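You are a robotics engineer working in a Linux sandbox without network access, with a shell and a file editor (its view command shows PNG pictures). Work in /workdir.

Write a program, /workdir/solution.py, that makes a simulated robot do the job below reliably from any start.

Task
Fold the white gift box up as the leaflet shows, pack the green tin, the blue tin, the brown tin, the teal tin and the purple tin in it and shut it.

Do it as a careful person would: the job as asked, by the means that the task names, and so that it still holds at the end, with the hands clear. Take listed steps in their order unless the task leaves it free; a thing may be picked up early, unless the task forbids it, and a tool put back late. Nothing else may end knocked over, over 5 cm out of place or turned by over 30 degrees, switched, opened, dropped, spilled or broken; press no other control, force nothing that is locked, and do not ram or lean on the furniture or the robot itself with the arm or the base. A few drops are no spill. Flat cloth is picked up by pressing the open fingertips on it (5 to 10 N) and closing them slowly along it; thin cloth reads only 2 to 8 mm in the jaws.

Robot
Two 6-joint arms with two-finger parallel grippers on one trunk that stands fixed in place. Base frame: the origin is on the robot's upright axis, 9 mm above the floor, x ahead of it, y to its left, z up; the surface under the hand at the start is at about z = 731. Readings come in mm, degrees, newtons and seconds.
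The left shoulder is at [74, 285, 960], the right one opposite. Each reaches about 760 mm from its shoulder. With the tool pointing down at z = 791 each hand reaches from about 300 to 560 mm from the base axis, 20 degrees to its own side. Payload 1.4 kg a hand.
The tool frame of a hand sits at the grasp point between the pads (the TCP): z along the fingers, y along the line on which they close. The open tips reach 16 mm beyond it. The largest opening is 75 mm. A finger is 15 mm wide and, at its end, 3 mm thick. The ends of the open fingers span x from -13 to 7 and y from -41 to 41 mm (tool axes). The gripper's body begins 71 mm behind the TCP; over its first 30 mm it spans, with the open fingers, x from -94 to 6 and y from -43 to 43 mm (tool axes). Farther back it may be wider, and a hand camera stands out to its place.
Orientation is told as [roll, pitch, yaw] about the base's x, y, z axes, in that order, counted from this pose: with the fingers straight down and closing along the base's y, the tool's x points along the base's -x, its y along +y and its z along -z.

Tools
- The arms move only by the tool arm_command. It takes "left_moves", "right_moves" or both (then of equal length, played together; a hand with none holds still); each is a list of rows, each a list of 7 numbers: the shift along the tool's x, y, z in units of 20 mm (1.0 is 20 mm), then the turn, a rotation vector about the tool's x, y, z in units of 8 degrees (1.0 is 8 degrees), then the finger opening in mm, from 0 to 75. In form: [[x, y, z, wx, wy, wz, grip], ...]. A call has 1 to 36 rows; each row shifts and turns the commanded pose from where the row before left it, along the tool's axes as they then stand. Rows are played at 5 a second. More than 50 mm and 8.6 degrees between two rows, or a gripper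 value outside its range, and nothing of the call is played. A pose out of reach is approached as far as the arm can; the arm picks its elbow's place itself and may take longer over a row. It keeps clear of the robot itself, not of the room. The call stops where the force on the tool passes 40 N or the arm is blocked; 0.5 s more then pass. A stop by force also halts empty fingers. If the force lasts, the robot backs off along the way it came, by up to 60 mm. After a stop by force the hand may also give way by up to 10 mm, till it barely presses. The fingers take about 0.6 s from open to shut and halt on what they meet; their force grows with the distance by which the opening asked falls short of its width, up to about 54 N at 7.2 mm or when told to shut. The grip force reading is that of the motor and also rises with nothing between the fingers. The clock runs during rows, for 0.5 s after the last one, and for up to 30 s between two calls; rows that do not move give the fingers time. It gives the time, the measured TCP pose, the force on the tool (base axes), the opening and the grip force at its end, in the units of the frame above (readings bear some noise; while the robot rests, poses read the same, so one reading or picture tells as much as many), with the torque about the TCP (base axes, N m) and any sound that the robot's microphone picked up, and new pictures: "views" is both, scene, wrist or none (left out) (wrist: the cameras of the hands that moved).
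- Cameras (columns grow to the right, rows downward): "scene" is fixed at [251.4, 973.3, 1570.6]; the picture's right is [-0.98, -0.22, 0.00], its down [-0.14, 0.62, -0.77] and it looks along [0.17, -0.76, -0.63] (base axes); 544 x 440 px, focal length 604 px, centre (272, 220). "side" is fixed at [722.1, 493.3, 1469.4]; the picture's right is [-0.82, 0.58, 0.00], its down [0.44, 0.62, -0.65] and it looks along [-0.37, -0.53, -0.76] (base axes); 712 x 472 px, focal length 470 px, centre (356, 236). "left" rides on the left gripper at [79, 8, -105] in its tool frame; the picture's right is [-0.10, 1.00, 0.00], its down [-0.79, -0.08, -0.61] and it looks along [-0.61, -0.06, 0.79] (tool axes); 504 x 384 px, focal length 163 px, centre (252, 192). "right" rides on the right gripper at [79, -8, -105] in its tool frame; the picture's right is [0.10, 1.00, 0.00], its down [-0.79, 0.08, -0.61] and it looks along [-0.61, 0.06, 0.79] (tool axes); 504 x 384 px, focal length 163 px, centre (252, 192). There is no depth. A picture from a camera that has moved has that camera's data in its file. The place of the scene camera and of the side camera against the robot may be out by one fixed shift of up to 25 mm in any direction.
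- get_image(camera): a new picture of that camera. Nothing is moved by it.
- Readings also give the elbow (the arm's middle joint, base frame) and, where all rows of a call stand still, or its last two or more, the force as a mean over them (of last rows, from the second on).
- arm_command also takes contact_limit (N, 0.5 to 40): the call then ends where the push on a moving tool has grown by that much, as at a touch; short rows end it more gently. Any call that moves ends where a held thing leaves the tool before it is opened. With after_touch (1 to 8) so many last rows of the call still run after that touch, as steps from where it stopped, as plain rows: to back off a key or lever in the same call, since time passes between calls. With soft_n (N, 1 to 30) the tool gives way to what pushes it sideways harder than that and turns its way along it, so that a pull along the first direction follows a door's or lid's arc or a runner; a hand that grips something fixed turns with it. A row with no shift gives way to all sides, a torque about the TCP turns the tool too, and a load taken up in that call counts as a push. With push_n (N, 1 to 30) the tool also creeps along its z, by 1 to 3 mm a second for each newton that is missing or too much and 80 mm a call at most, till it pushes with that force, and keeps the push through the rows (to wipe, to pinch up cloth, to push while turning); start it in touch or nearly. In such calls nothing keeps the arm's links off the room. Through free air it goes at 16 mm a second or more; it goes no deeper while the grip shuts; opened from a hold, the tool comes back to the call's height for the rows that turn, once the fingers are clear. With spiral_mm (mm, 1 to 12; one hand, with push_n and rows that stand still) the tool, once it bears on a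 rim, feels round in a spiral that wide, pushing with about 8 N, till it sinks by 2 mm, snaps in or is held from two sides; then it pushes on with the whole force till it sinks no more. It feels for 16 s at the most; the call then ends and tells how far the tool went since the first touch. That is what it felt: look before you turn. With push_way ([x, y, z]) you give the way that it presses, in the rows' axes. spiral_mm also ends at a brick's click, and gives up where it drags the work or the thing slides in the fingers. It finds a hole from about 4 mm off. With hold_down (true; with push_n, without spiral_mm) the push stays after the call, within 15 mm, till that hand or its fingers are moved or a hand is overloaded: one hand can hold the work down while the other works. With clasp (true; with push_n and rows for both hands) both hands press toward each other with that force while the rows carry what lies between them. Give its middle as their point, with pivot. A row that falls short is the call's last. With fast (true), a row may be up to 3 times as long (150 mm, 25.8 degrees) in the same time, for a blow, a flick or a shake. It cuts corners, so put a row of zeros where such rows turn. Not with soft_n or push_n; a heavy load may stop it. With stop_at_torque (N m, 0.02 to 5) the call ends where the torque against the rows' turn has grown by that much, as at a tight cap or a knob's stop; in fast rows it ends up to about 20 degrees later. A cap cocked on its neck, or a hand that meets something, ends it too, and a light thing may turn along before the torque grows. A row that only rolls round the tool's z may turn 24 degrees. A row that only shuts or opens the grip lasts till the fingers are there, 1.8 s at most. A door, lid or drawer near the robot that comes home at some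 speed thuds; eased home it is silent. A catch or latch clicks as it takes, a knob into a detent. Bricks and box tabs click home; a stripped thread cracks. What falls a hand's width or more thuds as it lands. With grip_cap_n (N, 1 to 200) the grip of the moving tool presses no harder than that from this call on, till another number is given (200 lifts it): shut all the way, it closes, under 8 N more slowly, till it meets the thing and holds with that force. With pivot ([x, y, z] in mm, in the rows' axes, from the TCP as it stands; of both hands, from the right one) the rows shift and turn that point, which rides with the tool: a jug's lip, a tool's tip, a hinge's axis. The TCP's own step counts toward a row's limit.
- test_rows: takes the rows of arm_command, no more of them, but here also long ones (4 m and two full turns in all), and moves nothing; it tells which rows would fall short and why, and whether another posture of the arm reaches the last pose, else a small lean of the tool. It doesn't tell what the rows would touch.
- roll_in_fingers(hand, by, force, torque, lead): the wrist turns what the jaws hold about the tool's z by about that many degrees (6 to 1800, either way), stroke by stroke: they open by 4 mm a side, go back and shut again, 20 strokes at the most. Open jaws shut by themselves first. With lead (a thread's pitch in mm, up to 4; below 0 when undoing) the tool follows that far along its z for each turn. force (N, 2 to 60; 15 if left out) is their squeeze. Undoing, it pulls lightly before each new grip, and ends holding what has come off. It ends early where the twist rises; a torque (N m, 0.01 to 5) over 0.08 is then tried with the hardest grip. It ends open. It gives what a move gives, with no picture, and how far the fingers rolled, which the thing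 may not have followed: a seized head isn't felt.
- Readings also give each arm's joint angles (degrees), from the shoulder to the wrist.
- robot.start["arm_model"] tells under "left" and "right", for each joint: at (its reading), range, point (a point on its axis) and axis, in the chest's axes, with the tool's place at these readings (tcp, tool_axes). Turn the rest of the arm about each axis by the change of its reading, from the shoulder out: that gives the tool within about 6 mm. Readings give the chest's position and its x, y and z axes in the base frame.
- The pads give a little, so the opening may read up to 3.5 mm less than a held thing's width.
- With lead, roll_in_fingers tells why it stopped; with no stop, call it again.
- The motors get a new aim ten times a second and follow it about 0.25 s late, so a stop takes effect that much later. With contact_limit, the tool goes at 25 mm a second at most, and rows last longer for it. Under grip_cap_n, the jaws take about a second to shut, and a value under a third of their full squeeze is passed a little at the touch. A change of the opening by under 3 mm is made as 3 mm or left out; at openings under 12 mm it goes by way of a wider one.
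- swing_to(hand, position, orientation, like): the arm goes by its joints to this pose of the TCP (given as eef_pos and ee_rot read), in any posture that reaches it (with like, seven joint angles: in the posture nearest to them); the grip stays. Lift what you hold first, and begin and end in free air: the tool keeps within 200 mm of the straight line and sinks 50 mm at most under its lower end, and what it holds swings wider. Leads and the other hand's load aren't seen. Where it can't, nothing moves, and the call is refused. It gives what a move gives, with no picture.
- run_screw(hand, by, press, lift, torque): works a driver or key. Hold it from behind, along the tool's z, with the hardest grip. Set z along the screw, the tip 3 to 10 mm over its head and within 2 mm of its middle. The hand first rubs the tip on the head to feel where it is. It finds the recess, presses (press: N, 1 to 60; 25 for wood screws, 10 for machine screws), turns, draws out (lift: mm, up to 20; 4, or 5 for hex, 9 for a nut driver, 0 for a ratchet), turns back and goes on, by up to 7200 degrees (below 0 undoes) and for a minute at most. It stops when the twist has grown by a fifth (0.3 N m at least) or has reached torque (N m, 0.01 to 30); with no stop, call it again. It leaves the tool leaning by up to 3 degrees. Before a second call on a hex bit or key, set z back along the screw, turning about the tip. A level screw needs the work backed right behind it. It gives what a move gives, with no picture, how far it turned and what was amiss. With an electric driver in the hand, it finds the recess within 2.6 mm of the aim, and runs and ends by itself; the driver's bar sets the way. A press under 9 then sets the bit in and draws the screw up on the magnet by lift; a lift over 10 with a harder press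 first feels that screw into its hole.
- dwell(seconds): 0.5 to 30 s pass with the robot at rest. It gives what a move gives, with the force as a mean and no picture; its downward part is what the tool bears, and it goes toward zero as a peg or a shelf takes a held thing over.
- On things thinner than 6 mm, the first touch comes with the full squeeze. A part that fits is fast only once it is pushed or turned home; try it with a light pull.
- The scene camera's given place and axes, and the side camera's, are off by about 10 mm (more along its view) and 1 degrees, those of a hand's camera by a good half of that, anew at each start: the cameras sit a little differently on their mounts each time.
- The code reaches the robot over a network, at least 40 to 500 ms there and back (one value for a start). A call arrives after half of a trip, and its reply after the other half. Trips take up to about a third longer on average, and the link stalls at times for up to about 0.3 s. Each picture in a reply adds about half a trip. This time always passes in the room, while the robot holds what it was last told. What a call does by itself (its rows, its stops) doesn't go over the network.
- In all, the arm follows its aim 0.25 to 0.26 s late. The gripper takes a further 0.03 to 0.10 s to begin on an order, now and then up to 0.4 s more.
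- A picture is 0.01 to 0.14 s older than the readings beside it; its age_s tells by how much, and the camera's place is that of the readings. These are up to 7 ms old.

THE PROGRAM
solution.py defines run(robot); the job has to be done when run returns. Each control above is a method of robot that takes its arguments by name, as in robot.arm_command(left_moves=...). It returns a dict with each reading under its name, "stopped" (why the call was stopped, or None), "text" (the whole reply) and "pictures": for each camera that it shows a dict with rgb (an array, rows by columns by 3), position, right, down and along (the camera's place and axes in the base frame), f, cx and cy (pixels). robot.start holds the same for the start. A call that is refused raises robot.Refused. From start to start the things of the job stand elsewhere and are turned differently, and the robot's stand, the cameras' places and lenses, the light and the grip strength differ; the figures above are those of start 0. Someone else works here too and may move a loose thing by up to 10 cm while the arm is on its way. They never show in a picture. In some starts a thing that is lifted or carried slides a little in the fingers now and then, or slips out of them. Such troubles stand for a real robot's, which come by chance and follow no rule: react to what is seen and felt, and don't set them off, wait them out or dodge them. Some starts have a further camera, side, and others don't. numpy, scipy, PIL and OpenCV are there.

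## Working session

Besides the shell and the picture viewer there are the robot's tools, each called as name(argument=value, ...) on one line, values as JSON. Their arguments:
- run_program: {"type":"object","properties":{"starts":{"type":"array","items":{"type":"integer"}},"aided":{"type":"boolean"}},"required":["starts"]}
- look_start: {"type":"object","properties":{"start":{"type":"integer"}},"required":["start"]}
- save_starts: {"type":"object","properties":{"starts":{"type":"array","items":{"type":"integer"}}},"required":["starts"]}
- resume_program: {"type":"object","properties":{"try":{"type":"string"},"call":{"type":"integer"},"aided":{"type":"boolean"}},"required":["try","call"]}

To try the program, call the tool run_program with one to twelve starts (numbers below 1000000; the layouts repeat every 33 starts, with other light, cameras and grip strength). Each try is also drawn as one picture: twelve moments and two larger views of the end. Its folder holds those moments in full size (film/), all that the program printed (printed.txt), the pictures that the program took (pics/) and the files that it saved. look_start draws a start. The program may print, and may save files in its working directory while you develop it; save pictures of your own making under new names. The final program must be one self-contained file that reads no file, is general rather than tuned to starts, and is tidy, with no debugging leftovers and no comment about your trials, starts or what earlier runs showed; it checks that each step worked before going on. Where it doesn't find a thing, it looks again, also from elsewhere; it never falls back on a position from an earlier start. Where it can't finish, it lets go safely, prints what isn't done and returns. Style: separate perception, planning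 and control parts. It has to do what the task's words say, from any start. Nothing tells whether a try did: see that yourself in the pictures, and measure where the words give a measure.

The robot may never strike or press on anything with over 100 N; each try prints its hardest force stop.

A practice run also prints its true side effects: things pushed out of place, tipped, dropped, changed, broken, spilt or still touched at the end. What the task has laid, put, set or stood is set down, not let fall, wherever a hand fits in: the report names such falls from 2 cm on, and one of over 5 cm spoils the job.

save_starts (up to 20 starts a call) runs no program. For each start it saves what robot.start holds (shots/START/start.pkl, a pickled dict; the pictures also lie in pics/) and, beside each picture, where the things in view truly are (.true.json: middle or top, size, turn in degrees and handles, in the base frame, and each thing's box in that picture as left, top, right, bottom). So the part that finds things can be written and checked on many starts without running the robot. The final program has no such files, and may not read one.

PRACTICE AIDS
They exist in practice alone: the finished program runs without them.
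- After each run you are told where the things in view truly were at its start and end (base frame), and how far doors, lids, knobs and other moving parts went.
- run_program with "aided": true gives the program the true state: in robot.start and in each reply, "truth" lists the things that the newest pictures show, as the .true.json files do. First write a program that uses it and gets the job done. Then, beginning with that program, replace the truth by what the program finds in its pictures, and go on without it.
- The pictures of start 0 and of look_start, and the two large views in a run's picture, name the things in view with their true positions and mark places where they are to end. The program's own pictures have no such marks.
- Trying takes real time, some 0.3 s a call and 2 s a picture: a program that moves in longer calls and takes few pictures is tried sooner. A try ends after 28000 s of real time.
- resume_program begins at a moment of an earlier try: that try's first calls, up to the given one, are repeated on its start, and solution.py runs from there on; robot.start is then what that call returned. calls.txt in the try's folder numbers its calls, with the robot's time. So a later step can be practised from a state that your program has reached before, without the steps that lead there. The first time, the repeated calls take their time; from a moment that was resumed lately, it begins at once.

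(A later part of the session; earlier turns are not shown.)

```bash
cd /workdir && cat src/e_strokes.py
```

```text
# Strokes. Each function gives the options for the working hand and, where the box has to be
# held, for the other one. Card keeps only two thirds of a bend, so folds are overbent and held.

SET_TIME = 10


def press_marks(point, spot, gap, force, clear_of=({},)):
    """Come down on a point and bear on it while the creases take these angles."""
    down = Mark(point, spot, gap, stride=5)
    return ([down.but(point=down.point + 18 * EZ, stride=15), down]
            + [down.but(force=-force * share * EZ) for share in (0.2, 0.45, 0.7, 1)]
            + [down.but(force=-force * EZ, angles=angles) for angles in clear_of])


def holds(points, gap, force, touching, clear_of=({},), facings=range(-120, 141, 20), cost=lambda x, y: 0.0):
    """Ways to pin a flat panel to the bench with the fingertips."""
    poses = attitudes(facings, (0, 20, 35, 48), (0,) if gap else (-25, -12, 0, 12, 25))
    return [Option(press_marks((x, y, CARD), (5 if gap else 2, 0, FINGER_END), gap, force, clear_of), poses, touching,
                   cost(x, y), y=y, away=(0, 0, 72)) for x, y in points]


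def tray_holds(force, clear_of=({},), cost=lambda x, y: 0.0):
    return holds(product((-45, 0, 45), (-45, -20, 10, 35)), 0, force, ["floor"], clear_of, range(-90, 121, 30), cost)


def out_of_line(choice, helper):
    return (abs(choice.y - helper.y) / 80) ** 3


def pad_options(script, axis, **details):
    """Strokes for the pad of the outer finger, with the jaws lying across a crease."""
    options = []
    for way in (1, -1):
        poses = attitudes(azimuth(way * axis) + vec(0, -12, 12), (0, 15, 30, 42), [-6 * way],
                          lambda facing, pitch, _: (pitch / 80) ** 2 + abs(facing - azimuth(way * axis)) / 30)
        side = np.sign(poses[0][0][:, 1] @ np.cross(EZ, axis))
        options.append(Option(script(side), poses, script=partial(script, side), **details))
    return options


def edge_lift(pivot, axis, length, push, top, side, skew=0.0):
    """Press a pad against an edge that lies flat and raise it by friction, which leaves a crease
    bent a little: enough for a finger to get under its panel afterwards."""
    def at(radius, angle, inward=0.0, upward=0.0, above=0.0):
        out, up = turn(axis, angle) @ np.cross(EZ, axis), turn(axis, angle) @ EZ
        return Mark(pivot + radius * out + above * EZ, finger_spot(side, 70, 4), 70,
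                    inward * (skew / 245 * EY - out) + upward * up)

    angles = np.r_[1, np.linspace(3, top, int(length * np.radians(top) / 22) + 2)]
    return ([at(length + 8, 0, above=height).but(stride=15) for height in (18, 9, 4, 0)]
            + [at(length + out, 0, *force) for out, *force in
               ((8, 0, -4), (3, 1, -4), (0, push / 2, -4), (0, push + 1, -4), (0, push + 1, -3), (0, push, 0))]
            + ending([at(length, angle, push, 200 / length * min(1, angle / 12)) for angle in angles], 4)
            + [at(length, angle, 0.7 * push) for angle in angles[:1:-1]]
            + [at(length + 14, 3), at(length + 14, 3, above=60)])


def loosen_side(name, _):
    """Pin a side wall and tilt the rest of the blank up about its crease."""
    panel = PANELS[name]
    places = (-60, -30, 0, 30, 60)
    options = [option for y in places for option in
               pad_options(partial(edge_lift, vec(panel.hinge[0], y, 0), -panel.axis, 226.5, 7, 45), -panel.axis, y=y)]
    return options, holds([(np.sign(panel.hinge[0]) * 110, y) for y in places], 20, 20, PANELS,
                          facings=(-120, -90, -60, -30, 30, 60, 90, 120), cost=lambda x, y: (y / 150) ** 2), out_of_line


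def raise_side(name, angles, goal=143):
    """Sweep a side wall in over the floor."""
    panel, first, push = PANELS[name], angles[name], 6.5
    outward, places = np.cross(EZ, panel.axis), (-60, -30, 0, 30, 60)

    def script(y, side, skew=0.0):
        def at(angle, force=0.0, out=0.0, above=0.0, down=0.0):
            lap, gap = np.interp(angle, (30, 80), (9, 12)), np.interp(angle, (30, 90), (65, 25))
            edge = turn(panel.axis, angle) @ ((43.5 - lap * (angle >= 90)) * outward - 1.5 * EZ) - lap * (angle < 90) * EZ
            point = np.maximum(panel.hinge + y * EY + edge, (-1e3, -1e3, 0)) + out * outward + above * EZ
            return Mark(point, finger_spot(side, gap, 4), gap, angles={name: angle},
                        force=force * (turn(panel.axis, max(angle, 75)) @ EZ + skew / 200 * EY) - down * EZ)

        down = 3 * (first < 30)
        return ([at(first, out=11, above=height).but(stride=15) for height in (25, 12, 4, 0)]
                + [at(first, out=11, down=down)] + [at(first, force, down=down) for force in (1, push / 2, push)]
                + ending([at(angle, push) for angle in np.linspace(first, goal, int((goal - first) / 9) + 1)[1:]], SET_TIME)
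                + [at(angle, push * max(0, 1 - k / 5)) for k, angle in enumerate(np.linspace(goal, 66, 8))]
                + [at(66, above=45)])

    options = [option for y in places for option in pad_options(partial(script, y), panel.axis, y=y)]
    opposite = "side-" if outward[0] > 0 else "side+"
    across = -outward[0] * (80 if angles[opposite] < 30 else 62)
    return options, holds([(across, y) for y in places], 20, 20, ["floor", opposite], [{name: 90}],
                          (-120, -90, -60, -40, 40, 60, 90, 120)), out_of_line


def fold_ear(name, angles, goal=135):
    """Push an ear round with the shut fingertips."""
    panel, first = PANELS[name], max(angles[name], 0)
    across, along = np.sign(panel.hinge[:2])

    def at(angle, force=0.0, out=0.0, above=0.0):
        frame = panel_frames({**angles, name: angle})[name]
        point, face = apply(frame, panel.hinge + 39 * np.cross(EZ, panel.axis) - 1.5 * EZ), frame[:3, 2]
        point[2] = np.interp(angle, (20, 70), (10, 20)) + above
        return Mark(point - out * face, TIPS, 0, force * face, angles={name: angle}, against=face)

    marks = ([at(first, out=12).but(stride=15)] + ending([at(angle, 1) for angle in np.linspace(first, goal, 12)], 8)
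             + [at(angle) for angle in np.linspace(goal, 65, 6)] + [at(65, above=55)])
    turns, costs = attitudes(along * np.arange(15, 136, 15), (15, 0, -15, -30),
                             cost=lambda facing, pitch, _: (pitch / 50) ** 2 + ((abs(facing) - 90) / 100) ** 2)
    poses = np.concatenate([turn(EY, across * lean) @ turns for lean in (0, 15)]), np.r_[costs + 0.3, costs]
    return [Option(marks, poses)], holds(product((-40, 0), (-160, -115, 0, 115, 160)), 60, 16,
                                         ["floor", "front", "rim", "inner", "back", "lid"],
                                         cost=lambda x, y: abs(y + 115 * along) / 600 + abs(x) / 400)


def floor_holds():
    return holds([(0, y) for y in (30, 45, 60)], 40, 25, ["floor", "back", "lid"])


def loosen_front(_):
    return pad_options(partial(edge_lift, vec(0, -HALF_DEPTH, 0), -EX, 90.5, 6, 45), -EX), floor_holds()


def roll_front(angles):
    """Raise the front wall, roll its top and inner wall over the ears and clasp the two walls."""
    edge = apply(panel_frames(angles)["inner"], (0, -187, CARD / 2))
    first, lean, radius = azimuth((-HALF_DEPTH - edge[1], edge[2] - CARD / 2)), 25, 34

    def script(x, side):
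        def at(inward, height, lean, gap=0.0, force=(0, 0), **bent):
            return Mark((x, inward - HALF_DEPTH, height), finger_spot(side, gap, -1), gap, (0, *force),
                        swing=turn(EX, lean), angles=bent, stride=30 if gap else 10)

        marks = [at(-90 * cos(first) - 14, max(1, 90 * sin(first) - 18), lean)]
        marks += [at(-80 * cos(angle) - 4, max(1, 90 * sin(angle) - 16), lean, 0, (2.5, 0), front=angle)
                  for angle in np.linspace(first, 90, 5)]
        for angle in range(10, 91, 10):
            inward = radius * sin(angle) - 4 * cos(angle)
            marks.append(at(inward, 45 + radius * cos(angle) + 1.5 * sin(angle), lean, inward + 22,
                            (4.5 * cos(angle), -5.5 * sin(angle)), front=90, rim=angle))
        marks += [at(np.interp(z, (30, 46), (30, radius)), z, np.interp(z, (18, 38), (0, lean)),
                     np.interp(z, (32, 46), (36, radius + 22)),
                     (np.interp(z, (34, 46), (2, 0)), -np.interp(z, (10, 35), (3, 7))),
                     front=90, rim=90, inner=azimuth((radius - 6.8, 46.5 - z))) for z in range(43, 9, -3)]
        return marks + [at(gap - 1.5, 10, 0, gap, (1, -2), front=90, rim=90, inner=90) for gap in (28, 23, 18, 14, 10, 10)]

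    return [Option(script(x, side), attitudes([facing], (0, 10, 20, 32, 42), cost=lambda _, pitch, __: ((pitch - 20) / 50) ** 2),
                   hover=100) for x in (-45, 45) for facing, side in ((0, 1), (180, -1))], floor_holds()


def press_rim():
    """Press the top of the front wall down till the tabs click into the floor."""
    poses = attitudes(range(-120, 121, 20), (-30, -15, 0, 15, 30), range(-36, 37, 12),
                      lambda _, pitch, roll: (pitch / 35) ** 2 + (roll / 35) ** 2)

    def script(x):
        def at(height, force=0.0, stride=4):
            return Mark((x, -92, height), TIPS, 0, -force * EZ, angles=dict(front=90, rim=90, inner=90), stride=stride)

        return ([at(60, stride=15).but(then="settle")] + ending([at(48, force) for force in np.arange(0, 30.1, 1.5)], 8)
                + [at(48, force) for force in (24, 18, 12, 6, 0)] + [at(100, stride=20)])

    return [Option(script(x), poses, hover=90) for x in (-70, -45, 45, 70)]


def loosen_lid(_):
    script = partial(edge_lift, vec(0, HALF_DEPTH, 0), EX, 261.5, 3.5, 42)
    return pad_options(script, EX), tray_holds(25, cost=lambda x, y: ((y - 40) / 120) ** 2 + (x / 120) ** 2)


def raise_back(angles):
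    """Scoop the flap up, pinch it and pull the back wall upright by the lid."""
    b0, l0 = angles["back"], angles["lid"]

    def script(x, side):
        def at(back, lid, gap, pull=0.0, lean=45.0, lap=28, aside=0):
            edge = apply(panel_frames(dict(back=back, lid=lid))["lid"], (x, 358, 0))
            chord = unit(edge - (x, HALF_DEPTH, 0))
            return Mark(edge, finger_spot(side, gap - 2 * aside, 2, FINGER_END - lap), gap,
                        pull * chord + (not aside) * np.cross(EX, chord), swing=turn(EX, -lean),
                        angles=dict(back=back, lid=lid), shut=gap == CARD, stride=15)

        b1, l1 = max(13, b0), max(32, l0)
        lean = 90 - b1 - l1
        marks = [at(b0, l0, 60, 0, lean, -35, 22), at(b0, l0, 60, 0, lean, aside=8)]
        marks += [at(*row, 0, lean) for row in (*np.linspace((b0, l0, 60), (b1, l1, 40), 4),
                                                *np.linspace((b1, l1, 30), (b1, l1, 4), 4))]
        marks += ending([at(b1, l1, CARD, 0, lean)] * 2, "gripped")
        pulled = [(b1 + 1, 31, 2), (b1 + 3, 30, 3)] + [(back, 28, 4) for back in np.linspace(b1 + 7, 92, 14)]
        marks += ending([at(back, lid, CARD, pull, 90 - lid - back * 8 / 9) for back, lid, pull in pulled], SET_TIME)
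        marks += [at(back, lid, CARD, 0, 90 - back - lid) for back, lid in np.linspace((85, 28), (45, 21), 7)]
        return marks + [at(45, 21, 30, 0, 24, lap, 13) for lap in (28, -25)]

    options = [Option(script(x, side), attitudes([facing], (0, 15, 25, 32, 40)), cost=abs(x) / 100)
               for x in (-35, 0, 35) for facing, side in ((0, 1), (180, -1))]
    return options, tray_holds(28, [dict(back=90, lid=33)], lambda x, y: ((y - 40) / 80) ** 2)


def twist_marks(name, angles, point, first, goal, rise, torque, way_in, ignoring=None):
    """Pinch a panel of the lid and turn it about its crease, while the lid comes up by `rise` degrees."""
    def at(angle, risen=0.0, gap=CARD, out=0.0, lag=0.0, twisting=0.0):
        bent = {"back": angles["back"] + 0.4 * risen, "lid": angles["lid"] + 0.6 * risen, name: angle - lag}
        axes = panel_frames({**bent, name: angle})[name][:3, :3]
        return Mark(apply(panel_frames(bent)[name], point), (0, 0, FINGER_END + out), gap, swing=axes, shut=gap == CARD,
                    angles={**bent, **(ignoring or {})}, torque=twisting * axes @ PANELS[name].axis, stride=12)

    ahead, rest = first - angles[name], 0.6 * goal
    return ([at(first, gap=60, out=way_in, lag=ahead), at(first, gap=60, lag=ahead).but(then="settle")]
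            + [at(first, gap=CARD + 45 * share, lag=ahead * share) for share in np.linspace(1, 0.1, 6)]
            + ending([at(first)] * 2, "gripped")
            + ending([at(*row, twisting=torque) for row in np.linspace((first, 0), (goal, rise), 20)], SET_TIME)
            + [at(*row) for row in np.linspace((goal, rise), (rest, 0), 8)]
            + [at(rest, gap=24), at(rest, gap=24, out=way_in + 5)])


def pinch_attitudes(ways_in, inward, cost):
    """Hands that come along these ways in a panel's plane with their cameras toward `inward`."""
    turns = [np.column_stack([x, np.cross(z, x), z]) for z in ways_in for x in (np.cross(EZ, z), np.cross(z, EZ))
             if x @ inward > -0.6]
    return np.array(turns), np.array([cost(axes[:, 2]) for axes in turns])


def fold_wing(name, angles, goal=158):
    outward = np.cross(EZ, PANELS[name].axis)
    poses = pinch_attitudes([-cos(slant) * EY - sin(slant) * outward for slant in range(10, 41, 5)], -outward,
                            lambda z: (z @ outward + 0.47) ** 2 * 5)
    point = (WING_HINGE + 25) * outward + vec(0, LID_HINGE + 150, CARD / 2)
    return [Option(twist_marks(name, angles, point, angles[name] + ahead, goal, rise, 0.2, 75, {"flap": -40}), poses,
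                   cost=ahead / 100 + 0.2 * (rise == 0)) for ahead in (0, 25, 50) for rise in (0, 15, 30)], tray_holds(15)


def fold_flap(angles, goal=112):
    options = []
    for end, ahead in product((-1, 0, 1), (0, 20, 40, 55)):
        slants = range(10, 61, 10) if end else range(50, 131, 10)
        poses = pinch_attitudes([-cos(slant) * (end or 1) * EX - sin(slant) * EY for slant in slants], -EY, lambda z: 0)
        point = vec(48 * end, FLAP_HINGE + (18 if end else 12), CARD / 2)
        options.append(Option(twist_marks("flap", angles, point, angles["flap"] + ahead, goal, 4, 0.1, 45), poses,
                              cost=ahead / 100))
    return options, tray_holds(15)


def push_lid(angles):
    """Push the lid over from behind, ending with one finger on the back wall and one on the lid."""
    def at(back, lid, along, force, gap=0, out=0):
        frame = panel_frames(dict(back=back, lid=lid))["lid"]
        return Mark(apply(frame, (0, LID_HINGE + along, -out)), (-1, -gap / 2 - 1, FINGER_END), gap, force * frame[:3, 2],
                    angles=dict(back=back, lid=lid), stride=12)

    rows = [(60, 26, 165, 0.5), (72, 30, 100, 1, 30), (82, 32, 60, 1.5, 50), (90, 42, 42, 2, 50), (90, 55, 40, 3, 50)]
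    rows = [row for row in rows[:-1] if row[0] + row[1] > angles["back"] + angles["lid"]] + rows[-1:]
    first = at(angles["back"], angles["lid"], rows[0][2], 0, *rows[0][4:], out=22)
    poses = attitudes((-12, 0, 12), (0, 15, 30), [-50], lambda facing, pitch, _: abs(facing) / 30 + (pitch / 80) ** 2)
    return [Option([first] + [at(*row) for row in rows], poses, away=(0, 45, 25))]


def tuck_flap():
    """Bring the lid down with the upper finger while the lower one pushes the flap in behind the
    front wall, then press the lid's front edge home with both."""
    def at(lid, short, gap, lean=30, inward=0.0, down=1.0):
        bent = dict(back=90, lid=lid)
        return Mark(apply(panel_frames(bent)["lid"], (0, FLAP_HINGE - short, 0)), finger_spot(1, gap, -1), gap,
                    (0, inward, -down), swing=turn(EX, lean), angles=bent, stride=10, support=lid < 70)

    rows = [(35, 30, 70, 30, 0, 0), (50, 30, 70), (60, 30, 70), (66, 30, 70),
            *np.linspace((72, 28, 70, 30, 0), (72, 25, 32, 30, 3), 8), (84, 25, 32, 30, 3, 2), (85, 25, 40, 15, 0, 2),
            (86, 25, 50, 0, 0, 2), (86, 22, 50, -15, 0, 2), (87, 16, 0, -15, 0, 2),
            *[(90, 13, 0, 0, 0, force) for force in (3, 5, 7, 9, 12)]]
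    marks = ending([at(*row) for row in rows], SET_TIME)
    marks += [at(90, 13, 0, 0, 0, force) for force in (8, 4, 0)] + [at(72, 13, 0, 0, 0, 0)]
    return [Option(marks, attitudes([0], (0, 15, 30), cost=lambda _, pitch, __: (pitch / 40) ** 2))]


def shut_lid(angles):
    return tuck_flap(), push_lid(angles)


def slide_marks(point, gap, force, slide, moves_box):
    """Bear on a thing with the fingertips and slide it over the bench."""
    marks = press_marks(point, (4, 0, FINGER_END), gap, force)
    carries = [blend(np.eye(4), slide, share) for share in np.linspace(0, 1, 14)]
    drag = 0.28 * force * unit(apply(slide, point) - point)

    def at(carry, load, above=0):
        moved = dict(carry=carry, point=point + above * EZ) if moves_box else dict(point=apply(carry, point + above * EZ))
        return marks[-1].but(force=load, stride=12, **moved)

    return (marks + [at(carry, drag - force * EZ) for carry in carries]
            + [at(slide, -force * share * EZ) for share in (1, 0.5, 0)] + [at(slide, 0 * EZ, 60)])


def slide_blank(slide):
    """One hand on the lid and one on the front end slide the flat blank."""
    poses = attitudes(range(-60, 91, 15), (0, 20, 35, 46), cost=lambda _, pitch, __: (pitch / 50) ** 2)
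    flat = ["floor", "front", "rim", "inner", "back", "lid"]
    return [[Option(slide_marks(vec(x, y, CARD), 50, 6, slide, True), poses, flat, abs(x) / 150)
             for x in (-45, 0, 45) for y in places] for places in ((-165, -118, -50), (180, 240, 295))]


def carry_tray(slide):
    """Take the tray by a wall and move it."""
    def script(x, y, thickness):
        def at(height, gap, share=0.0, shut=False):
            return Mark((x, y, height), (0, 0, FINGER_END), gap, shut=shut, carry=blend(np.eye(4), slide, share), stride=20)

        return ([at(18, 40).but(then="settle"), at(18, thickness)] + ending([at(18, thickness, 0, True)] * 2, "gripped")
                + [at(21, thickness, share, True) for share in np.linspace(0, 1, 12)]
                + [at(18, thickness, 1, True)] * 2 + [at(18, 40, 1), at(95, 40, 1)])

    walls = [(x, -93, 10, (0, 180), 0.3) for x in (-30, 0, 30)]
    walls += [(side * HALF_WIDTH, y, CARD, (90, -90), 0) for side in (1, -1) for y in (-40, 0)]
    return [Option(script(x, y, thickness), attitudes(facings, (0, 15, 30, 42)), cost=cost, hover=90)
            for x, y, thickness, facings, cost in walls]


def carry_tin(start, goal, over_wall):
    """Take a tin from one place of its foot to another, keeping it level and low."""
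    def script(turned, start):
        def at(share, height, gap, stride=30):
            return Mark(start + share * (goal - start) + (16 + height) * EZ, (-2, 0, 8), gap,
                        swing=turn(EZ, share * turned), stride=stride)

        def height(share):
            near = np.abs(start + share * (goal - start))[:2].max() < HALF_DEPTH + 85
            return 12 + (WALL + CARD if near and over_wall else TIN_HEIGHT)

        return ([at(0, 28, OPEN).but(then="settle"), at(0, 0, OPEN, 12), at(0, 0, 54, 12)]
                + ending([at(0, 0, 44)] * 3, "gripped")
                + ending([at(share, height(share), 44) for share in np.linspace(0, 1, 13)] + [at(1, 32, 44)], "settle")
                + ending([at(1, 8, 44, 12), at(1, -1, 44, 4)], "gripped") + [at(1, 0, 60)] * 2 + [at(1, 75, 60, 20)])

    poses = attitudes(range(-120, 121, 15), (-15, 0, 15, 30, 42))
    return [Option(script(turned, start), poses, ["floor"], abs(turned) / 200, hover=90, goal=goal,
                   script=partial(script, turned)) for turned in (0, -40, 40, -80, 80)]


def drag_tin(start, shift, cost):
    """Draw a tin that is too far off for a grip nearer by its top."""
    def script(short, start):
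        return slide_marks(start + TIN_HEIGHT * EZ + short * unit(shift), 20, 5, pose(None, shift), False)

    poses = attitudes(range(-60, 61, 10), (15, 30, 42, 50, 55), (-12, 0, 12))
    return [Option(script(short, start), poses, ["floor"], cost + short / 10, hover=60, goal=start + shift,
                   script=partial(script, short)) for short in (3, 10)]
```

```bash
cd /workdir && cat src/e_tsteps.py src/f_ctl.py
```

```text
# The order of the folds, and where the box and the tins have to be for them.

class Step:
    """One fold: its strokes, the angles that it should leave (the first must reach `least`),
    the angles to try when reading them, and a place (x, y, yaw) of the box that suits the arms."""

    def __init__(self, label, strokes, leaves, least, scans, suits):
        self.label, self.strokes, self.leaves, self.least, self.scans, self.suits = label, strokes, leaves, least, scans, suits

    def done(self, angles):
        return angles[next(iter(self.leaves))] >= self.least


def scan(name, first, last, step=2):
    return [{name: angle} for angle in np.arange(first, last, step)]


def lid_scan(backs, lids):
    return [dict(back=back, lid=slope - back) for back in backs for slope in np.arange(0, 186, 1.5)
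            if lids[0] <= slope - back <= lids[1]]


def folding_steps():
    tray, lid, wings, last = (400, 70, 8), (400, 130, 5), (400, 20, 42), (400, 30, 0)
    sides, ears = ("side+", "side-"), ("front ear+", "front ear-", "back ear+", "back ear-")
    standing, locked = lid_scan(range(0, 71, 5), (0, 45)), {name: 90 for name in (*sides, *ears[:2])}
    fronts = [dict(rim=rim, front=front, inner=inner) for rim, front, inner in
              [(85, 90, 95), *product((0, 20, 40), range(0, 90, 5), (0, 35, 70))]]
    return [
        *[Step(f"loosening {name}", partial(loosen_side, name), {name: 14}, 6, [scan(name, 0, 40)], tray) for name in sides],
        *[Step(f"raising {name}", partial(raise_side, name), {name: 83}, 68, [scan(name, 0, 116)], tray) for name in sides],
        *[Step(f"folding {name}", partial(fold_ear, name), {name: 78}, 55, [scan(name, -12, 120, 3)], tray) for name in ears],
        Step("loosening the front wall", loosen_front, {"front": 10}, 5, [scan("front", 0, 30, 1)], tray),
        Step("locking the front wall", roll_front, {**fronts[0], **locked}, 70, [fronts], tray),
        Step("loosening the lid", loosen_lid, {"lid": 10}, 5, [scan("lid", 0, 30, 1)], lid),
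        Step("raising the back wall", raise_back, {"back": 42, "lid": 20}, 22, [standing], lid),
        *[Step(f"folding {name}", partial(fold_wing, name), {name: 93, "back": 35, "lid": 20}, 78,
               [standing, scan(name, -12, 130, 3), standing], wings) for name in ("wing+", "wing-")],
        Step("folding the flap", fold_flap, {"flap": 65, "back": 33, "lid": 20}, 42,
             [standing, scan("flap", -12, 110, 3), standing], last),
        Step("shutting the lid", shut_lid, {"lid": 91, "back": 89, "flap": 88, "wing+": 90, "wing-": 90}, 84,
             [lid_scan(range(29, 90, 5), (10, 94))], last)]


def step_cost(planner, step):
    try:
        choice, _, cost = planner.best_pair(*step.strokes(planner.angles))
        return max(cost, rim_press(planner, choice).cost) if step.strokes is roll_front else cost
    except OutOfReach:
        return 14.0


def rim_press(planner, clasp):
    other, tool = other_hand(clasp.hand), planner.box @ clasp.marks[-1].tools(clasp.attitude)
    spheres = planner.spheres(clasp.hand, planner.commands(clasp.hand, tool), tool)
    return planner.best(press_rim(), [other], {other: spheres})


def box_body(edges, angles):
    """Points all over the box, in its own axes."""
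    frames = panel_frames(angles)
    rims = [apply(frame, edges.points[edges.panel == index][::4]) for index, frame in enumerate(frames.values())]
    return np.vstack(rims + [apply(frames[name], PANELS[name].outline.mean(0) + square_grid(50, 50)) for name in ("floor", "lid")])


def placed(places, points):
    """Points of the box at each of several places (x, y, z, yaw)."""
    ahead, left = heading(places[:, 3:]), heading(places[:, 3:] + 90)
    return places[:, None, :3] + points[:, :1] * ahead + points[:, 1:2] * left + points[:, 2:] * EZ


def better_place(scene, steps):
    """A place of the box where these steps can be made, above all the first. Gives its pose,
    the tins that are in the way, and the points that they have to keep clear of."""
    estimator, bench, colours = scene.estimator, scene.bench, list(scene.loose)
    here, angles = estimator.part("place"), estimator.angles()
    places = here + np.array(list(product(range(-180, 181, 20), range(-300, 301, 25), [0], range(-72, 73, 8))))
    unsuited = (((places[:, [0, 1, 3]] - steps[0].suits) / (60, 110, 17)) ** 2).sum(1)
    places, unsuited = places[unsuited < 9], unsuited[unsuited < 9]
    body = box_body(estimator.edges, angles)
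    fingers = vec(0, -205 if angles["front"] < 45 else -135, 0) + np.outer((-45, 0, 45), EX)

    def gaps(at, points):
        points = placed(at, points)
        room = np.minimum(bench.room(points), block_distance(points, *Planner.TRUNK[0]) - 10).min(1)
        return np.column_stack([room] + [np.linalg.norm(points - scene.loose[colour], axis=-1).min(1) - TIN_RADIUS
                                         for colour in colours])

    shares = np.linspace(0, 1, 7)
    on_the_way = np.min([gaps(here + share * (places - here), body) for share in shares[1:]], 0)
    blocked = on_the_way < np.minimum(10, gaps(here[None], body) - 3)
    blocked[:, 1:] |= gaps(places, fingers)[:, 1:] < 10
    on_bench = bench.inset(placed(places, square_grid(85, 85))).min(1) > 0
    effort = 0.8 * blocked[:, 1:].sum(1) + np.linalg.norm((places - here) / (300, 300, 1, 120), axis=1)
    order, best = np.where(on_bench & ~blocked[:, 0], unsuited + 1.5 * effort, np.inf), (np.inf, None)
    for tried in range(40):
        index = order.argmin()
        if np.isinf(order[index]) or best[0] < 0.8 + 0.2 * tried:
            break
        box, bent, total = pose(turn(EZ, places[index, 3]), places[index, :3]), angles, effort[index]
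        staying = [scene.loose[colour] for colour, moved in zip(colours, blocked[index, 1:]) if not moved]
        for step, weight in zip(steps, [3] + [0.5] * len(steps)):
            if total < best[0]:
                total += weight * max(0, step_cost(Planner(estimator, bench, staying, box, bent), step) - EASY)
                bent = {**bent, **step.leaves}
        if total < best[0]:
            try:
                total += max(0, box_move(Planner(estimator, bench, staying), box)[2] - EASY)
                best = min(best, (total, index))
            except OutOfReach:
                pass
        order += 2 * np.exp(-(((places - places[index]) / (30, 50, 1, 11)) ** 2).sum(1))
        order[index] = np.inf
    if best[1] is None:
        raise OutOfReach("there is no better place for the box")
    goal = places[best[1]]
    swept = np.vstack([*placed(here + np.outer(shares, goal - here), body), *placed(goal[None], fingers)])
    return pose(turn(EZ, goal[3]), goal[:3]), [colour for colour, moved in zip(colours, blocked[best[1], 1:]) if moved], swept


def box_move(planner, goal):
    """The strokes of one hand, or of both, that bring the box to a pose, and their cost."""
    slide = inverse(planner.box) @ goal
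    if planner.angles["rim"] < 70:
        return planner.best_pair(*slide_blank(slide))
    choice = planner.best(carry_tray(slide))
    return choice, None, choice.cost


def tin_parking(scene, colour, swept, near):
    """A stroke that sets a tin down on a free spot near a point, clear of the swept points."""
    bench, planner = scene.bench, Planner(scene.estimator, scene.bench, scene.tins(colour))
    spots = apply(bench.frame, square_grid(20, 600))
    spots = spots[(bench.inset(spots) > 40) & (bench.room(spots) > 42) & (spots[:, 0] > 220)]
    spots = spots[np.argsort(np.linalg.norm(spots - near, axis=1))]
    to_box = inverse(planner.box)
    for points, room in ((swept * (1, 1, 0), 60), (np.reshape(scene.tins(), (-1, 3)) * (1, 1, 0), 72)):
        spots = spots[np.linalg.norm(spots[:, None] * (1, 1, 0) - points, axis=-1).min(1) > room]
    while len(spots):
        choices = planner.rank(carry_tin(*apply(to_box, [scene.loose[colour], spots[0]]), planner.angles["side+"] > 45), keep=1)
        if choices and choices[0].cost < FAIR:
            return choices[0]
        spots = spots[np.linalg.norm(spots - spots[0], axis=1) > 50]
    raise OutOfReach(f"there is nowhere to put the {colour} tin")


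def tin_drag(scene, colour):
    """A stroke that draws a tin toward the robot over bare bench."""
    planner, start, options = Planner(scene.estimator, scene.bench, scene.tins(colour)), scene.loose[colour], []
    hindrances = np.vstack([planner.tins, np.c_[apply(planner.box, square_grid(48, 96)), np.full(25, 15)]])
    for direction, length in product(range(105, 256, 15), (40, 80, 130)):
        shift = length * heading(direction)
        way = start + np.outer(np.linspace(0, 1, 9), shift)
        room = np.minimum(scene.bench.room(way), sphere_gaps(way[:, None], vec(0), hindrances))
        if room.min() > min(TIN_RADIUS + 8, room[0] - 3):
            gain = np.subtract(*[min(np.linalg.norm((end - arm.base)[:2]) for arm in planner.arms.values()) for end in way[[0, -1]]])
            options += drag_tin(apply(inverse(planner.box), start), shift @ planner.box[:3, :3], (130 - gain) / 60)
    return planner.best(options)


def tin_packing(scene, colour):
    """A stroke that sets a tin on one of the five spots of the floor, or None."""
    planner = Planner(scene.estimator, scene.bench, scene.tins(colour))
    spots = [spot for spot in TIN_SPOTS if all(np.linalg.norm(spot - taken) > 55 for taken in scene.packed.values())]
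    start = apply(inverse(planner.box), scene.loose[colour])
    choices = planner.rank([option for spot in spots for option in carry_tin(start, spot, True)], keep=1)
    return min((choice for choice in choices if choice.cost < FAIR), default=None,
               key=lambda choice: choice.cost + (choice.goal[0] + choice.goal[1] / 2) / 150)


def lookouts(planner, target, spots):
    """Options that put the fingertips on one of these spots (base axes, the first preferred)
    with a point in clear view of the hand's camera."""
    options, to_box = [], inverse(planner.box)
    for spot in spots:
        sight = target - spot
        facing, pitch = azimuth(sight), np.clip(azimuth((120 - sight[2], np.hypot(*sight[:2]) + 80)) - 25, 0, 30)
        poses = attitudes(facing * vec(1, 0.7, 0.3), pitch * vec(1, 0.5, 0),
                          cost=lambda f, p, _: abs(f - facing) / 80 + (pitch - p) / 40)
        options.append(Option([Mark(apply(to_box, spot), TIPS, OPEN, swing=to_box[:3, :3])], poses, (),
                              np.linalg.norm(spot - spots[0]) / 150))
    return options


def resting_spots(hand, level):
    side = 1 if hand == "left" else -1
    return [vec(x, side * y + 20, level + height) for x, y, height in product((330, 270, 390), (390, 460, 310), (240, 330))]


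TIN_SPOTS = [vec(x, y + 2, CARD) for x, y in ((0, 0), *product((-45, 45), (-45, 45)))]
EASY, FAIR = 2.2, 3.2

# ---------------------------------------------------------------------------
# Control
# ---------------------------------------------------------------------------

class Rig:
    """Turns aims into rows, making up for the arms' errors, friction and softness."""

    def __init__(self, robot):
        self.robot, self.reply, self.clicks = robot, robot.start, 0
        self.arms = {name: ArmModel(name, robot.start) for name in HANDS}
        self.estimator = Estimator(self.arms)
        self.commanded = {name: tool_reading(self.reply, name) for name in HANDS}
        self.lag = {name: np.zeros(6) for name in HANDS}
        self.trim = {name: np.zeros(6) for name in HANDS}
        self.aim = {name: Aim(self.tool(name), self.gap(name)) for name in HANDS}
        self.wanted = {name: self.joints(name) for name in HANDS}

    def load(self, name):
        """Torques (N m) that bear on the joints, from how far they trail their commands."""
        read, commanded = self.arms[name].solve(np.array([tool_reading(self.reply, name), self.commanded[name]]))[0]
        return ArmModel.STIFFNESS * (read - commanded)

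    def joints(self, name):
        return self.arms[name].solve(tool_reading(self.reply, name))[0] + ArmModel.FLEX * self.load(name)

    def tool(self, name):
        return self.estimator.tool(name, self.joints(name))

    def gap(self, name):
        return self.reply[name + "_finger_gap"]

    def force(self, name):
        """The force on the fingertips that best explains the load on the joints."""
        arm, weights = self.arms[name], 1 / (ArmModel.FRICTION * ArmModel.STIFFNESS)
        rates = arm.levers(self.joints(name))[0]
        return np.linalg.lstsq(rates * weights[:, None], self.load(name) * weights, rcond=None)[0]

    def view(self, camera):
        pictures = self.reply.get("pictures") or {}
        if camera not in pictures:
            pictures = self.robot.get_image(camera=camera)["pictures"]
        return View(camera, pictures[camera], {name: self.joints(name) for name in HANDS},
                    {name: self.gap(name) for name in HANDS})

    def _command_for(self, name, aim):
        arm, joints = self.arms[name], self.estimator.readings_for(name, aim.tool)
        travel = joints - self.wanted[name]
        self.wanted[name] = joints
        self.lag[name] = np.clip(self.lag[name] + travel / 0.3, -1, 1)
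        self.trim[name] *= np.exp(-np.abs(travel).max() / 10)
        return arm.chain(joints + arm.FRICTION * self.lag[name] + self.trim[name]
                         + arm.give(joints, aim.force, aim.torque))[0]

    def _send(self, orders):
        """Play orders, each a commanded pose and an opening for each moving hand. Gives those that a stop left over."""
        moves, before = {}, {name: self.joints(name) for name in orders[0]}
        for order in orders:
            for name, (there, gap) in order.items():
                here, self.commanded[name] = self.commanded[name], there
                row = [*apply(inverse(here), there[:3, 3]) / 20, *rotation_between(here, there) / 8, gap]
                moves.setdefault(name + "_moves", []).append([float(value) for value in row])
        self.reply = self.robot.arm_command(**moves)
        self.clicks += self.reply["text"].count("click")
        for name, joints in before.items():
            self.estimator.arm_moved(name, np.abs(self.joints(name) - joints).max())
        if not self.reply["stopped"] and "out of reach" not in self.reply["text"]:
            return []
        idle = {name: (self.commanded[name], self.aim[name].opening()) for name in HANDS}
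        self.commanded = {name: tool_reading(self.reply, name) for name in HANDS}
        row = re.search(r"row (\d+)", self.reply["stopped"] or "")
        return [{**idle, **order} for order in orders[min(int(row[1]) if row else 36, len(orders)) - 1:]]

    @staticmethod
    def _eased(poses, order, millimetres):
        """Orders that lead from these poses to an order in small enough steps."""
        count = max(steps_between(poses[name], goal, millimetres, 8.4) for name, (goal, _) in order.items())
        return [{name: (blend(poses[name], goal, k / count), gap) for name, (goal, gap) in order.items()}
                for k in range(1, count + 1)]

    def play(self, paths, holding=False):
        """Lead each hand through its aims. Card that slides between the fingers is reported
        as a lost load, which only counts when `holding`."""
        orders, poses = [], dict(self.commanded)
        for leg in range(max(map(len, paths.values()))):
            ends = {name: path[min(leg, len(path) - 1)] for name, path in paths.items()}
            count = max(max(steps_between(self.aim[name].tool, end.tool, end.stride, 7.5),
                            int(np.ceil(abs(end.gap - self.aim[name].gap) / end.stride))) for name, end in ends.items())
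            for k in range(1, count + 1):
                aims = {name: self.aim[name].toward(end, k / count) for name, end in ends.items()}
                order = {name: (self._command_for(name, aim), aim.opening()) for name, aim in aims.items()}
                orders += self._eased(poses, order, 48)
                poses.update({name: goal for name, (goal, _) in order.items()})
            self.aim.update(ends)
        stops = 0
        while orders:
            rest, orders = self._send(orders[:36]), orders[36:]
            if rest:
                stops += 1
                if holding or stops > 6 or "held thing" not in (self.reply["stopped"] or ""):
                    self.aim = {name: Aim(self.tool(name), aim.gap, shut=aim.shut) for name, aim in self.aim.items()}
                    raise Trouble(self.reply["stopped"] or "a pose was out of reach")
                orders = self._eased(self.commanded, rest[0], 20) + [{**rest[0], **order} for order in rest[1:] + orders]

    def wait(self, seconds):
        self.reply = self.robot.dwell(seconds=seconds)

    def miss(self, name):
        return apply(self.aim[name].tool, (0, 0, FINGER_END)) - apply(self.tool(name), (0, 0, FINGER_END))

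    def settle(self, name, tolerance=1.5, tries=3):
        """Take out what friction has left between a free hand and its aim."""
        for _ in range(tries):
            if np.linalg.norm(self.miss(name)) < tolerance:
                return
            self.trim[name] += 0.7 * np.clip(self.wanted[name] - self.joints(name), -2, 2)
            self.play({name: [self.aim[name]]})
```

```bash
cd /workdir && cat src/g_job.py dry.py dev.py
```

```text
class Job:
    """Makes the strokes one after another and checks what each has done."""

    ATTEMPTS = 4

    def __init__(self, robot):
        self.rig, self.cameras = Rig(robot), list(robot.start["pictures"])
        self.estimator = self.rig.estimator
        self.scene, self.steps = Scene(self.estimator), folding_steps()
        self.engaged, self.doing = [], "looking for the box"

    def run(self):
        self.survey()
        for step in self.steps[:-1]:
            self.fold(step)
        self.pack()
        self.fold(self.steps[-1])

    # Looking

    def planner(self, but=None):
        return Planner(self.estimator, self.scene.bench, self.scene.tins(but))

    def look(self, cameras, without=()):
        views = [self.rig.view(camera) for camera in cameras]
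        for view in views:
            self.scene.follow_box(view, without)
        return views

    def survey(self):
        for facing in (0, 35, -35):
            if facing:
                self.rig.play({hand: [Aim(tool_at(apply(self.rig.tool(hand), TIPS), attitude(facing, 15), TIPS), OPEN)]
                               for hand in HANDS[:1]})
            views = [self.rig.view(camera) for camera in self.cameras]
            if self.scene.find_blank(views):
                break
        else:
            raise Trouble("the box is nowhere to be seen")
        self.scene.survey(views)
        for along in ((190, -200), (40, -340)):
            for hand, offset in zip(HANDS, along):
                self.look_over(hand, apply(self.estimator.box(), offset * EY))
            self.scene.survey([self.rig.view(hand) for hand in HANDS])
        self.rest(*HANDS)
        self.scene.survey([self.rig.view(camera) for camera in self.cameras])

    def look_over(self, hand, point):
        """Bring a hand's camera to where it sees across the bench past a point."""
        across, planner = self.scene.bench.frame[:3, 0], self.planner()
        spots = [point + (x, y, height) for height, x, y in product((210, 290), (-30, 30, -90), (0, -70, 70, -140))]
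        self.go_to(planner.best(lookouts(planner, point + 190 * across, spots), [hand], self.others()))

    def check(self, step, views):
        """Read off the pictures which angles a step has left."""
        views = views + self.look(self.cameras, step.scans[0][0])
        for trials in step.scans:
            self.scene.read_angles(views, trials)
        for view in views[-len(self.cameras):]:
            self.scene.follow_box(view)
        self.scene.follow_tins(views[-len(self.cameras):])

    # Moving

    def others(self):
        planner = self.planner()
        return {other_hand(hand): planner.spheres(hand, self.rig.commanded[hand], self.rig.tool(hand)) for hand in HANDS}

    def go_to(self, choice):
        hand, aim = choice.hand, choice.hover.aim(choice.attitude).placed(self.estimator.box())
        now = self.rig.aim[hand]
        if steps_between(now.tool, aim.tool, 20, 6) > 1:
            way = self.planner().way(hand, now.tool, aim.tool, max(aim.gap, now.gap), self.others()[hand])
            self.rig.play({hand: [Aim(tool, aim.gap) for tool in way[2::3]] + [aim]})

    def rest(self, *hands):
        for hand in hands:
            planner = self.planner()
            target = apply(planner.box, (0, 90 if hand == "left" else -60, 0))
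            self.go_to(planner.best(lookouts(planner, target, resting_spots(hand, planner.box[2, 3])), [hand], self.others()))

    def approach(self, choice, without=()):
        """Go to where a stroke begins and make sure that the box is still where it was planned for."""
        before = self.estimator.box()
        self.go_to(choice)
        view = self.look([choice.hand], without)[0]
        if steps_between(before, self.estimator.box(), 25, 8) > 1:
            raise Trouble("the box has moved")
        return view

    def follow(self, choice, helper=None, partner=None, holding=False):
        """Lead a hand through its marks. A helper braces against its push; a partner moves along with it."""
        box, rig, paths = self.estimator.box(), self.rig, {}
        movers, braced = [choice] + [partner] * bool(partner), helper and rig.aim[helper.hand]
        self.engaged += movers
        for marks in zip(*[[mover.hover] + mover.marks for mover in movers]):
            aims, mark = {mover.hand: mark.aim(mover.attitude).placed(box) for mover, mark in zip(movers, marks)}, marks[0]
            if helper:
                push = aims[choice.hand].force * (1, 1, 0)
                aims[helper.hand] = Aim(braced.tool, braced.gap, braced.force - push / 2 if mark.support else -push)
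            for hand, aim in aims.items():
                paths.setdefault(hand, []).append(aim)
            if mark.then:
                rig.play(paths, holding)
                paths = {}
                if mark.then == "settle":
                    rig.settle(choice.hand)
                elif mark.then != "gripped":
                    rig.wait(mark.then)
                elif rig.gap(choice.hand) < aims[choice.hand].opening() + 0.8:
                    raise Trouble("there is nothing between the fingers")
        if paths:
            rig.play(paths)

    def let_go(self, choice):
        """Take the load off a hand where it is, then draw it away."""
        hand, rig = choice.hand, self.rig
        aim, tool = rig.aim[hand], rig.tool(hand)
        gap = min(OPEN, rig.gap(hand) + 16) if rig.gap(hand) > aim.opening() + 0.8 or 0 < aim.gap < 15 else aim.gap
        away = self.estimator.box()[:3, :3] @ choice.away if choice.away else -70 * tool[:3, 2]
        self.engaged = [other for other in self.engaged if other is not choice]
        rig.play({hand: [aim.toward(Aim(tool, aim.gap, shut=aim.shut), share) for share in (0.4, 0.8, 1)]
                  + [Aim(tool, gap, stride=8), Aim(pose(None, away) @ tool, gap, stride=15)]})

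    def clear_hands(self, *first):
        hands = list(first)
        for choice in self.engaged[::-1]:
            self.let_go(choice)
            hands.append(choice.hand)
        self.rest(*dict.fromkeys(hands + list(HANDS)))

    def perform(self, choice, **how):
        self.follow(choice, **how)
        self.engaged = [other for other in self.engaged if other is how.get("helper")]

    # Folding

    def fold(self, step):
        self.doing = step.label
        for _ in range(self.ATTEMPTS):
            views = []
            try:
                self.make_room(step)
                views = self.make_strokes(step)
            except Trouble as trouble:
                print(f"{step.label}: {trouble}")
            self.estimator.expect_shift(4, 2)
            self.clear_hands()
            self.check(step, views)
            if step.done(self.estimator.angles()):
                return
        raise Trouble("the fold doesn't hold")

    def make_strokes(self, step):
        """Gives the picture that the working hand takes of its fold."""
        choice, helper, _ = self.planner().best_pair(*step.strokes(self.estimator.angles()))
        if hasattr(choice, "y"):
            choice.marks = choice.script(helper.y - choice.y)
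        self.approach(helper)
        self.follow(helper)
        if step.strokes is shut_lid:
            self.expect(helper.marks[-1].angles, 6)
        self.approach(choice)
        if step.strokes is roll_front:
            self.follow(choice, helper)
            self.expect(step.leaves, 6)
            self.let_go(helper)
            choice = self.click_tabs(choice)
        else:
            self.perform(choice, helper=helper)
            self.expect(step.leaves, 6)
        views = self.look([choice.hand], step.scans[0][0])
        self.rest(choice.hand)
        return views

    def expect(self, angles, spread):
        for name, angle in angles.items():
            self.estimator.expect_angle(name, angle, spread)

    def click_tabs(self, clasp):
        press = rim_press(self.planner(), clasp)
        self.approach(press, ["front"])
        self.perform(press, helper=clasp)
        return press

    def make_room(self, step):
        """Where a step is hard to make, move the box, and first the tins that are in its way."""
        alike = [later for later in self.steps[self.steps.index(step):] if later.suits == step.suits]
        if step_cost(self.planner(), step) < FAIR:
            return
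        goal, colours, swept = better_place(self.scene, alike)
        for colour in colours:
            self.move_tin(colour, lambda: tin_parking(self.scene, colour, swept, self.scene.loose[colour]))
        for _ in range(3):
            if steps_between(self.estimator.box(), goal, 9, 3) == 1:
                return
            choice, partner, _ = box_move(self.planner(), goal)
            for mover in filter(None, (choice, partner)):
                self.approach(mover)
            self.perform(choice, partner=partner)
            self.estimator.expect_shift(10, 4, goal)
            self.clear_hands(choice.hand)
            self.look(self.cameras)

    # Packing

    def move_tin(self, colour, plan):
        """Make a planned stroke on a tin once the hand's camera has seen it where the plan has it."""
        for _ in range(self.ATTEMPTS):
            choice = plan()
            self.rest(other_hand(choice.hand))
            view, expected = self.approach(choice), self.scene.loose[colour]
            place, score = find_tin(self.estimator, view, colour, expected, 130)
            if score < 0.5:
                break
            self.scene.loose[colour] = place
            if np.linalg.norm(place - expected) < 15:
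                box = self.estimator.box()
                choice.marks = choice.script(apply(inverse(box), place))
                self.perform(choice, holding=True)
                self.scene.loose[colour] = apply(box, choice.goal)
                return choice
        raise Trouble(f"the {colour} tin isn't where it was")

    def pack(self):
        scene = self.scene
        for _ in range(5 * self.ATTEMPTS):
            if len(scene.packed) == len(TIN_HUES):
                return self.clear_hands()
            box = self.estimator.box()
            colour = min(scene.loose, key=lambda name: np.linalg.norm(scene.loose[name] - apply(box, (-40, -150, 0))))
            self.doing = f"packing the {colour} tin"
            try:
                if tin_packing(scene, colour):
                    scene.packed[colour] = self.move_tin(colour, partial(tin_packing, scene, colour)).goal
                    del scene.loose[colour]
                else:
                    self.move_tin(colour, partial(tin_drag, scene, colour))
            except Trouble as trouble:
                print(f"{self.doing}: {trouble}")
                self.clear_hands()
                scene.follow_tins(self.look(self.cameras))
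        raise Trouble("it can't be got into the box")


def run(robot):
    job = Job(robot)
    try:
        job.run()
    except (Trouble, robot.Refused) as trouble:
        print(f"Not done from {job.doing} on: {trouble}")
exec(open('/workdir/dev.py').read())
import traceback
class Fake:
    Refused=RuntimeError
    def __init__(s,n):
        s.start=pickle.load(open(f'/workdir/shots/{n}/start.pkl','rb'));s.n=s.rows=0
        s.r={k:v for k,v in s.start.items() if k!='pictures'};s.r.update(text='time_s',stopped=None)
    def arm_command(s,**kw):
        s.r=dict(s.r);s.n+=1;s.rows+=len(kw.get('left_moves') or kw.get('right_moves'))
        for h in HANDS:
            T=tool_reading(s.r,h)
            for row in kw.get(h+'_moves',[]):
                assert np.linalg.norm(row[:3])<=2.5 and np.linalg.norm(row[3:6])<=8.6/8 and 0<=row[6]<=75
                T=T@twist(np.r_[np.multiply(row[:3],20),np.multiply(row[3:6],8)]);s.r[h+'_finger_gap']={0:1,44:49}.get(row[6],row[6])
            s.r[h+'_eef_pos']=T[:3,3];s.r[h+'_ee_rot']=Rotation.from_matrix(T[:3,:3]@np.diag([-1.,1,-1])).as_euler('xyz',degrees=True)
        return s.r
    def dwell(s,**k): return s.r
def fpr(c):
    e=Rotation.from_matrix(c.marks[-1].swing@c.attitude@np.diag([-1.,1,-1])).as_euler('ZXY',degrees=True);return f'{c.hand[0]}({e[0]:.0f},{-e[2]:.0f},{e[1]:.0f})'
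def tight(c): return ''.join(f' {k}={v:.0f}' for k,v in c.least.items() if v<1)
class Dry(Job):
    def __init__(s,n):
        super().__init__(Fake(n));W=pickle.load(open(f'/workdir/data/W{n}.pkl','rb'));B=Bench.__new__(Bench);B.frame=W['frame'];B.distances=W['distances'].astype('f4')
        E=s.estimator;b=W['box'];E.reset(E.blocks['place'],[*b[:3,3],azimuth(b[:3,0])],[1,1,1,1]);s.scene.bench=B;s.scene.loose=dict(zip(TIN_HUES,W['tins']));s.scene.follow_tins=lambda v:0;s.out=[];s.pics=0
    def survey(s):
        for along in ((190,-200),(40,-340)):
            for hand,offset in zip(HANDS,along): s.look_over(hand,apply(s.estimator.box(),offset*EY))
        s.rest(*HANDS)
    def look(s,cams,without=()): s.pics+=len(cams);return [None]*len(cams)
    def check(s,step,views): s.pics+=4
    def make_room(s,step):
        b=s.estimator.box();super().make_room(step)
        if not np.allclose(b,s.estimator.box()): s.out.append(f"[{step.label.split()[0][:3]} {next(iter(step.leaves))}>{s.estimator.part('place')[[0,1,3]].round().astype(int)}]")
    def follow(s,c,*a,**k):
        if hasattr(c,'goal') and not any(np.allclose(c.goal,x) for x in TIN_SPOTS): s.out.append(('drag' if c.marks[0].gap<70 else 'park')+f"{apply(s.estimator.box(),c.goal)[:2].round().astype(int)}")
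        if min(c.least.values())<-1: s.out.append(f'<{s.doing} {fpr(c)}{tight(c)}>')
        super().follow(c,*a,**k)
def find_tin(E,view,colour,around,reach): return around,1
if __name__=='__main__':
  for n in map(int,sys.argv[1:]):
    t=time.time();j=Dry(n);j.ATTEMPTS=2;pr=print;print=lambda x:j.out.append('!'+x) if '!'+x not in j.out else 0
    try: j.run();r='OK'
    except Trouble as e: r=f'FAIL {j.doing}'
    except Exception: r=traceback.format_exc()[-500:]
    print=pr;print(n,r,f'{time.time()-t:.0f}s',*j.out,flush=True)
    pickle.dump((j.estimator.state,j.scene.loose,j.scene.packed),open(f'/tmp/end{n}.pkl','wb'))
import pickle,sys,glob,json,time
for f in sorted(glob.glob('/workdir/src/*.py')): exec(compile(open(f).read(),f,'exec'))
np.set_printoptions(suppress=True,precision=1,linewidth=200)
def draw_last(E,k=2):
    v,hid,o,fits=E.last
    I=cv2.resize(v.rgb[...,::-1],None,fx=k,fy=k,interpolation=cv2.INTER_CUBIC)
    for p,f,c in zip(o.pixels,fits,o.on_card):
        cv2.circle(I,tuple(int(round(x)) for x in (p+.5)*k-.5),1,((255,200,0) if c else (0,255,0)) if f else ((255,0,255) if c else (0,0,255)),-1)
    return I
def grid(ims,cols,out='/workdir/v/m.png'):
    h=max(i.shape[0] for i in ims);w=max(i.shape[1] for i in ims)
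    W=np.zeros((h*-(-len(ims)//cols),w*cols,3),np.uint8)
    for k,i in enumerate(ims): W[k//cols*h:k//cols*h+i.shape[0],k%cols*w:k%cols*w+i.shape[1]]=i
    cv2.imwrite(out,W)
def draw_hull(pic,arms,tools,gaps,k=1.5):
    I=cv2.resize(np.asarray(pic['rgb'])[...,::-1],None,fx=k,fy=k);I=(255*(I/255.)**.6).astype(np.uint8);C=inverse(camera_pose(pic))
    for h in tools:
        c,r=arms[h].hull(tools[h],gaps[h]);c=apply(C,c)
        for p,rr in list(zip(c,r))[28:]:
            if p[2]>50: cv2.circle(I,(int(k*(pic['cx']+pic['f']*p[0]/p[2])),int(k*(pic['cy']+pic['f']*p[1]/p[2]))),int(k*pic['f']*rr/p[2]),(0,255,0) if h=='left' else (0,0,255),1)
    return I
```

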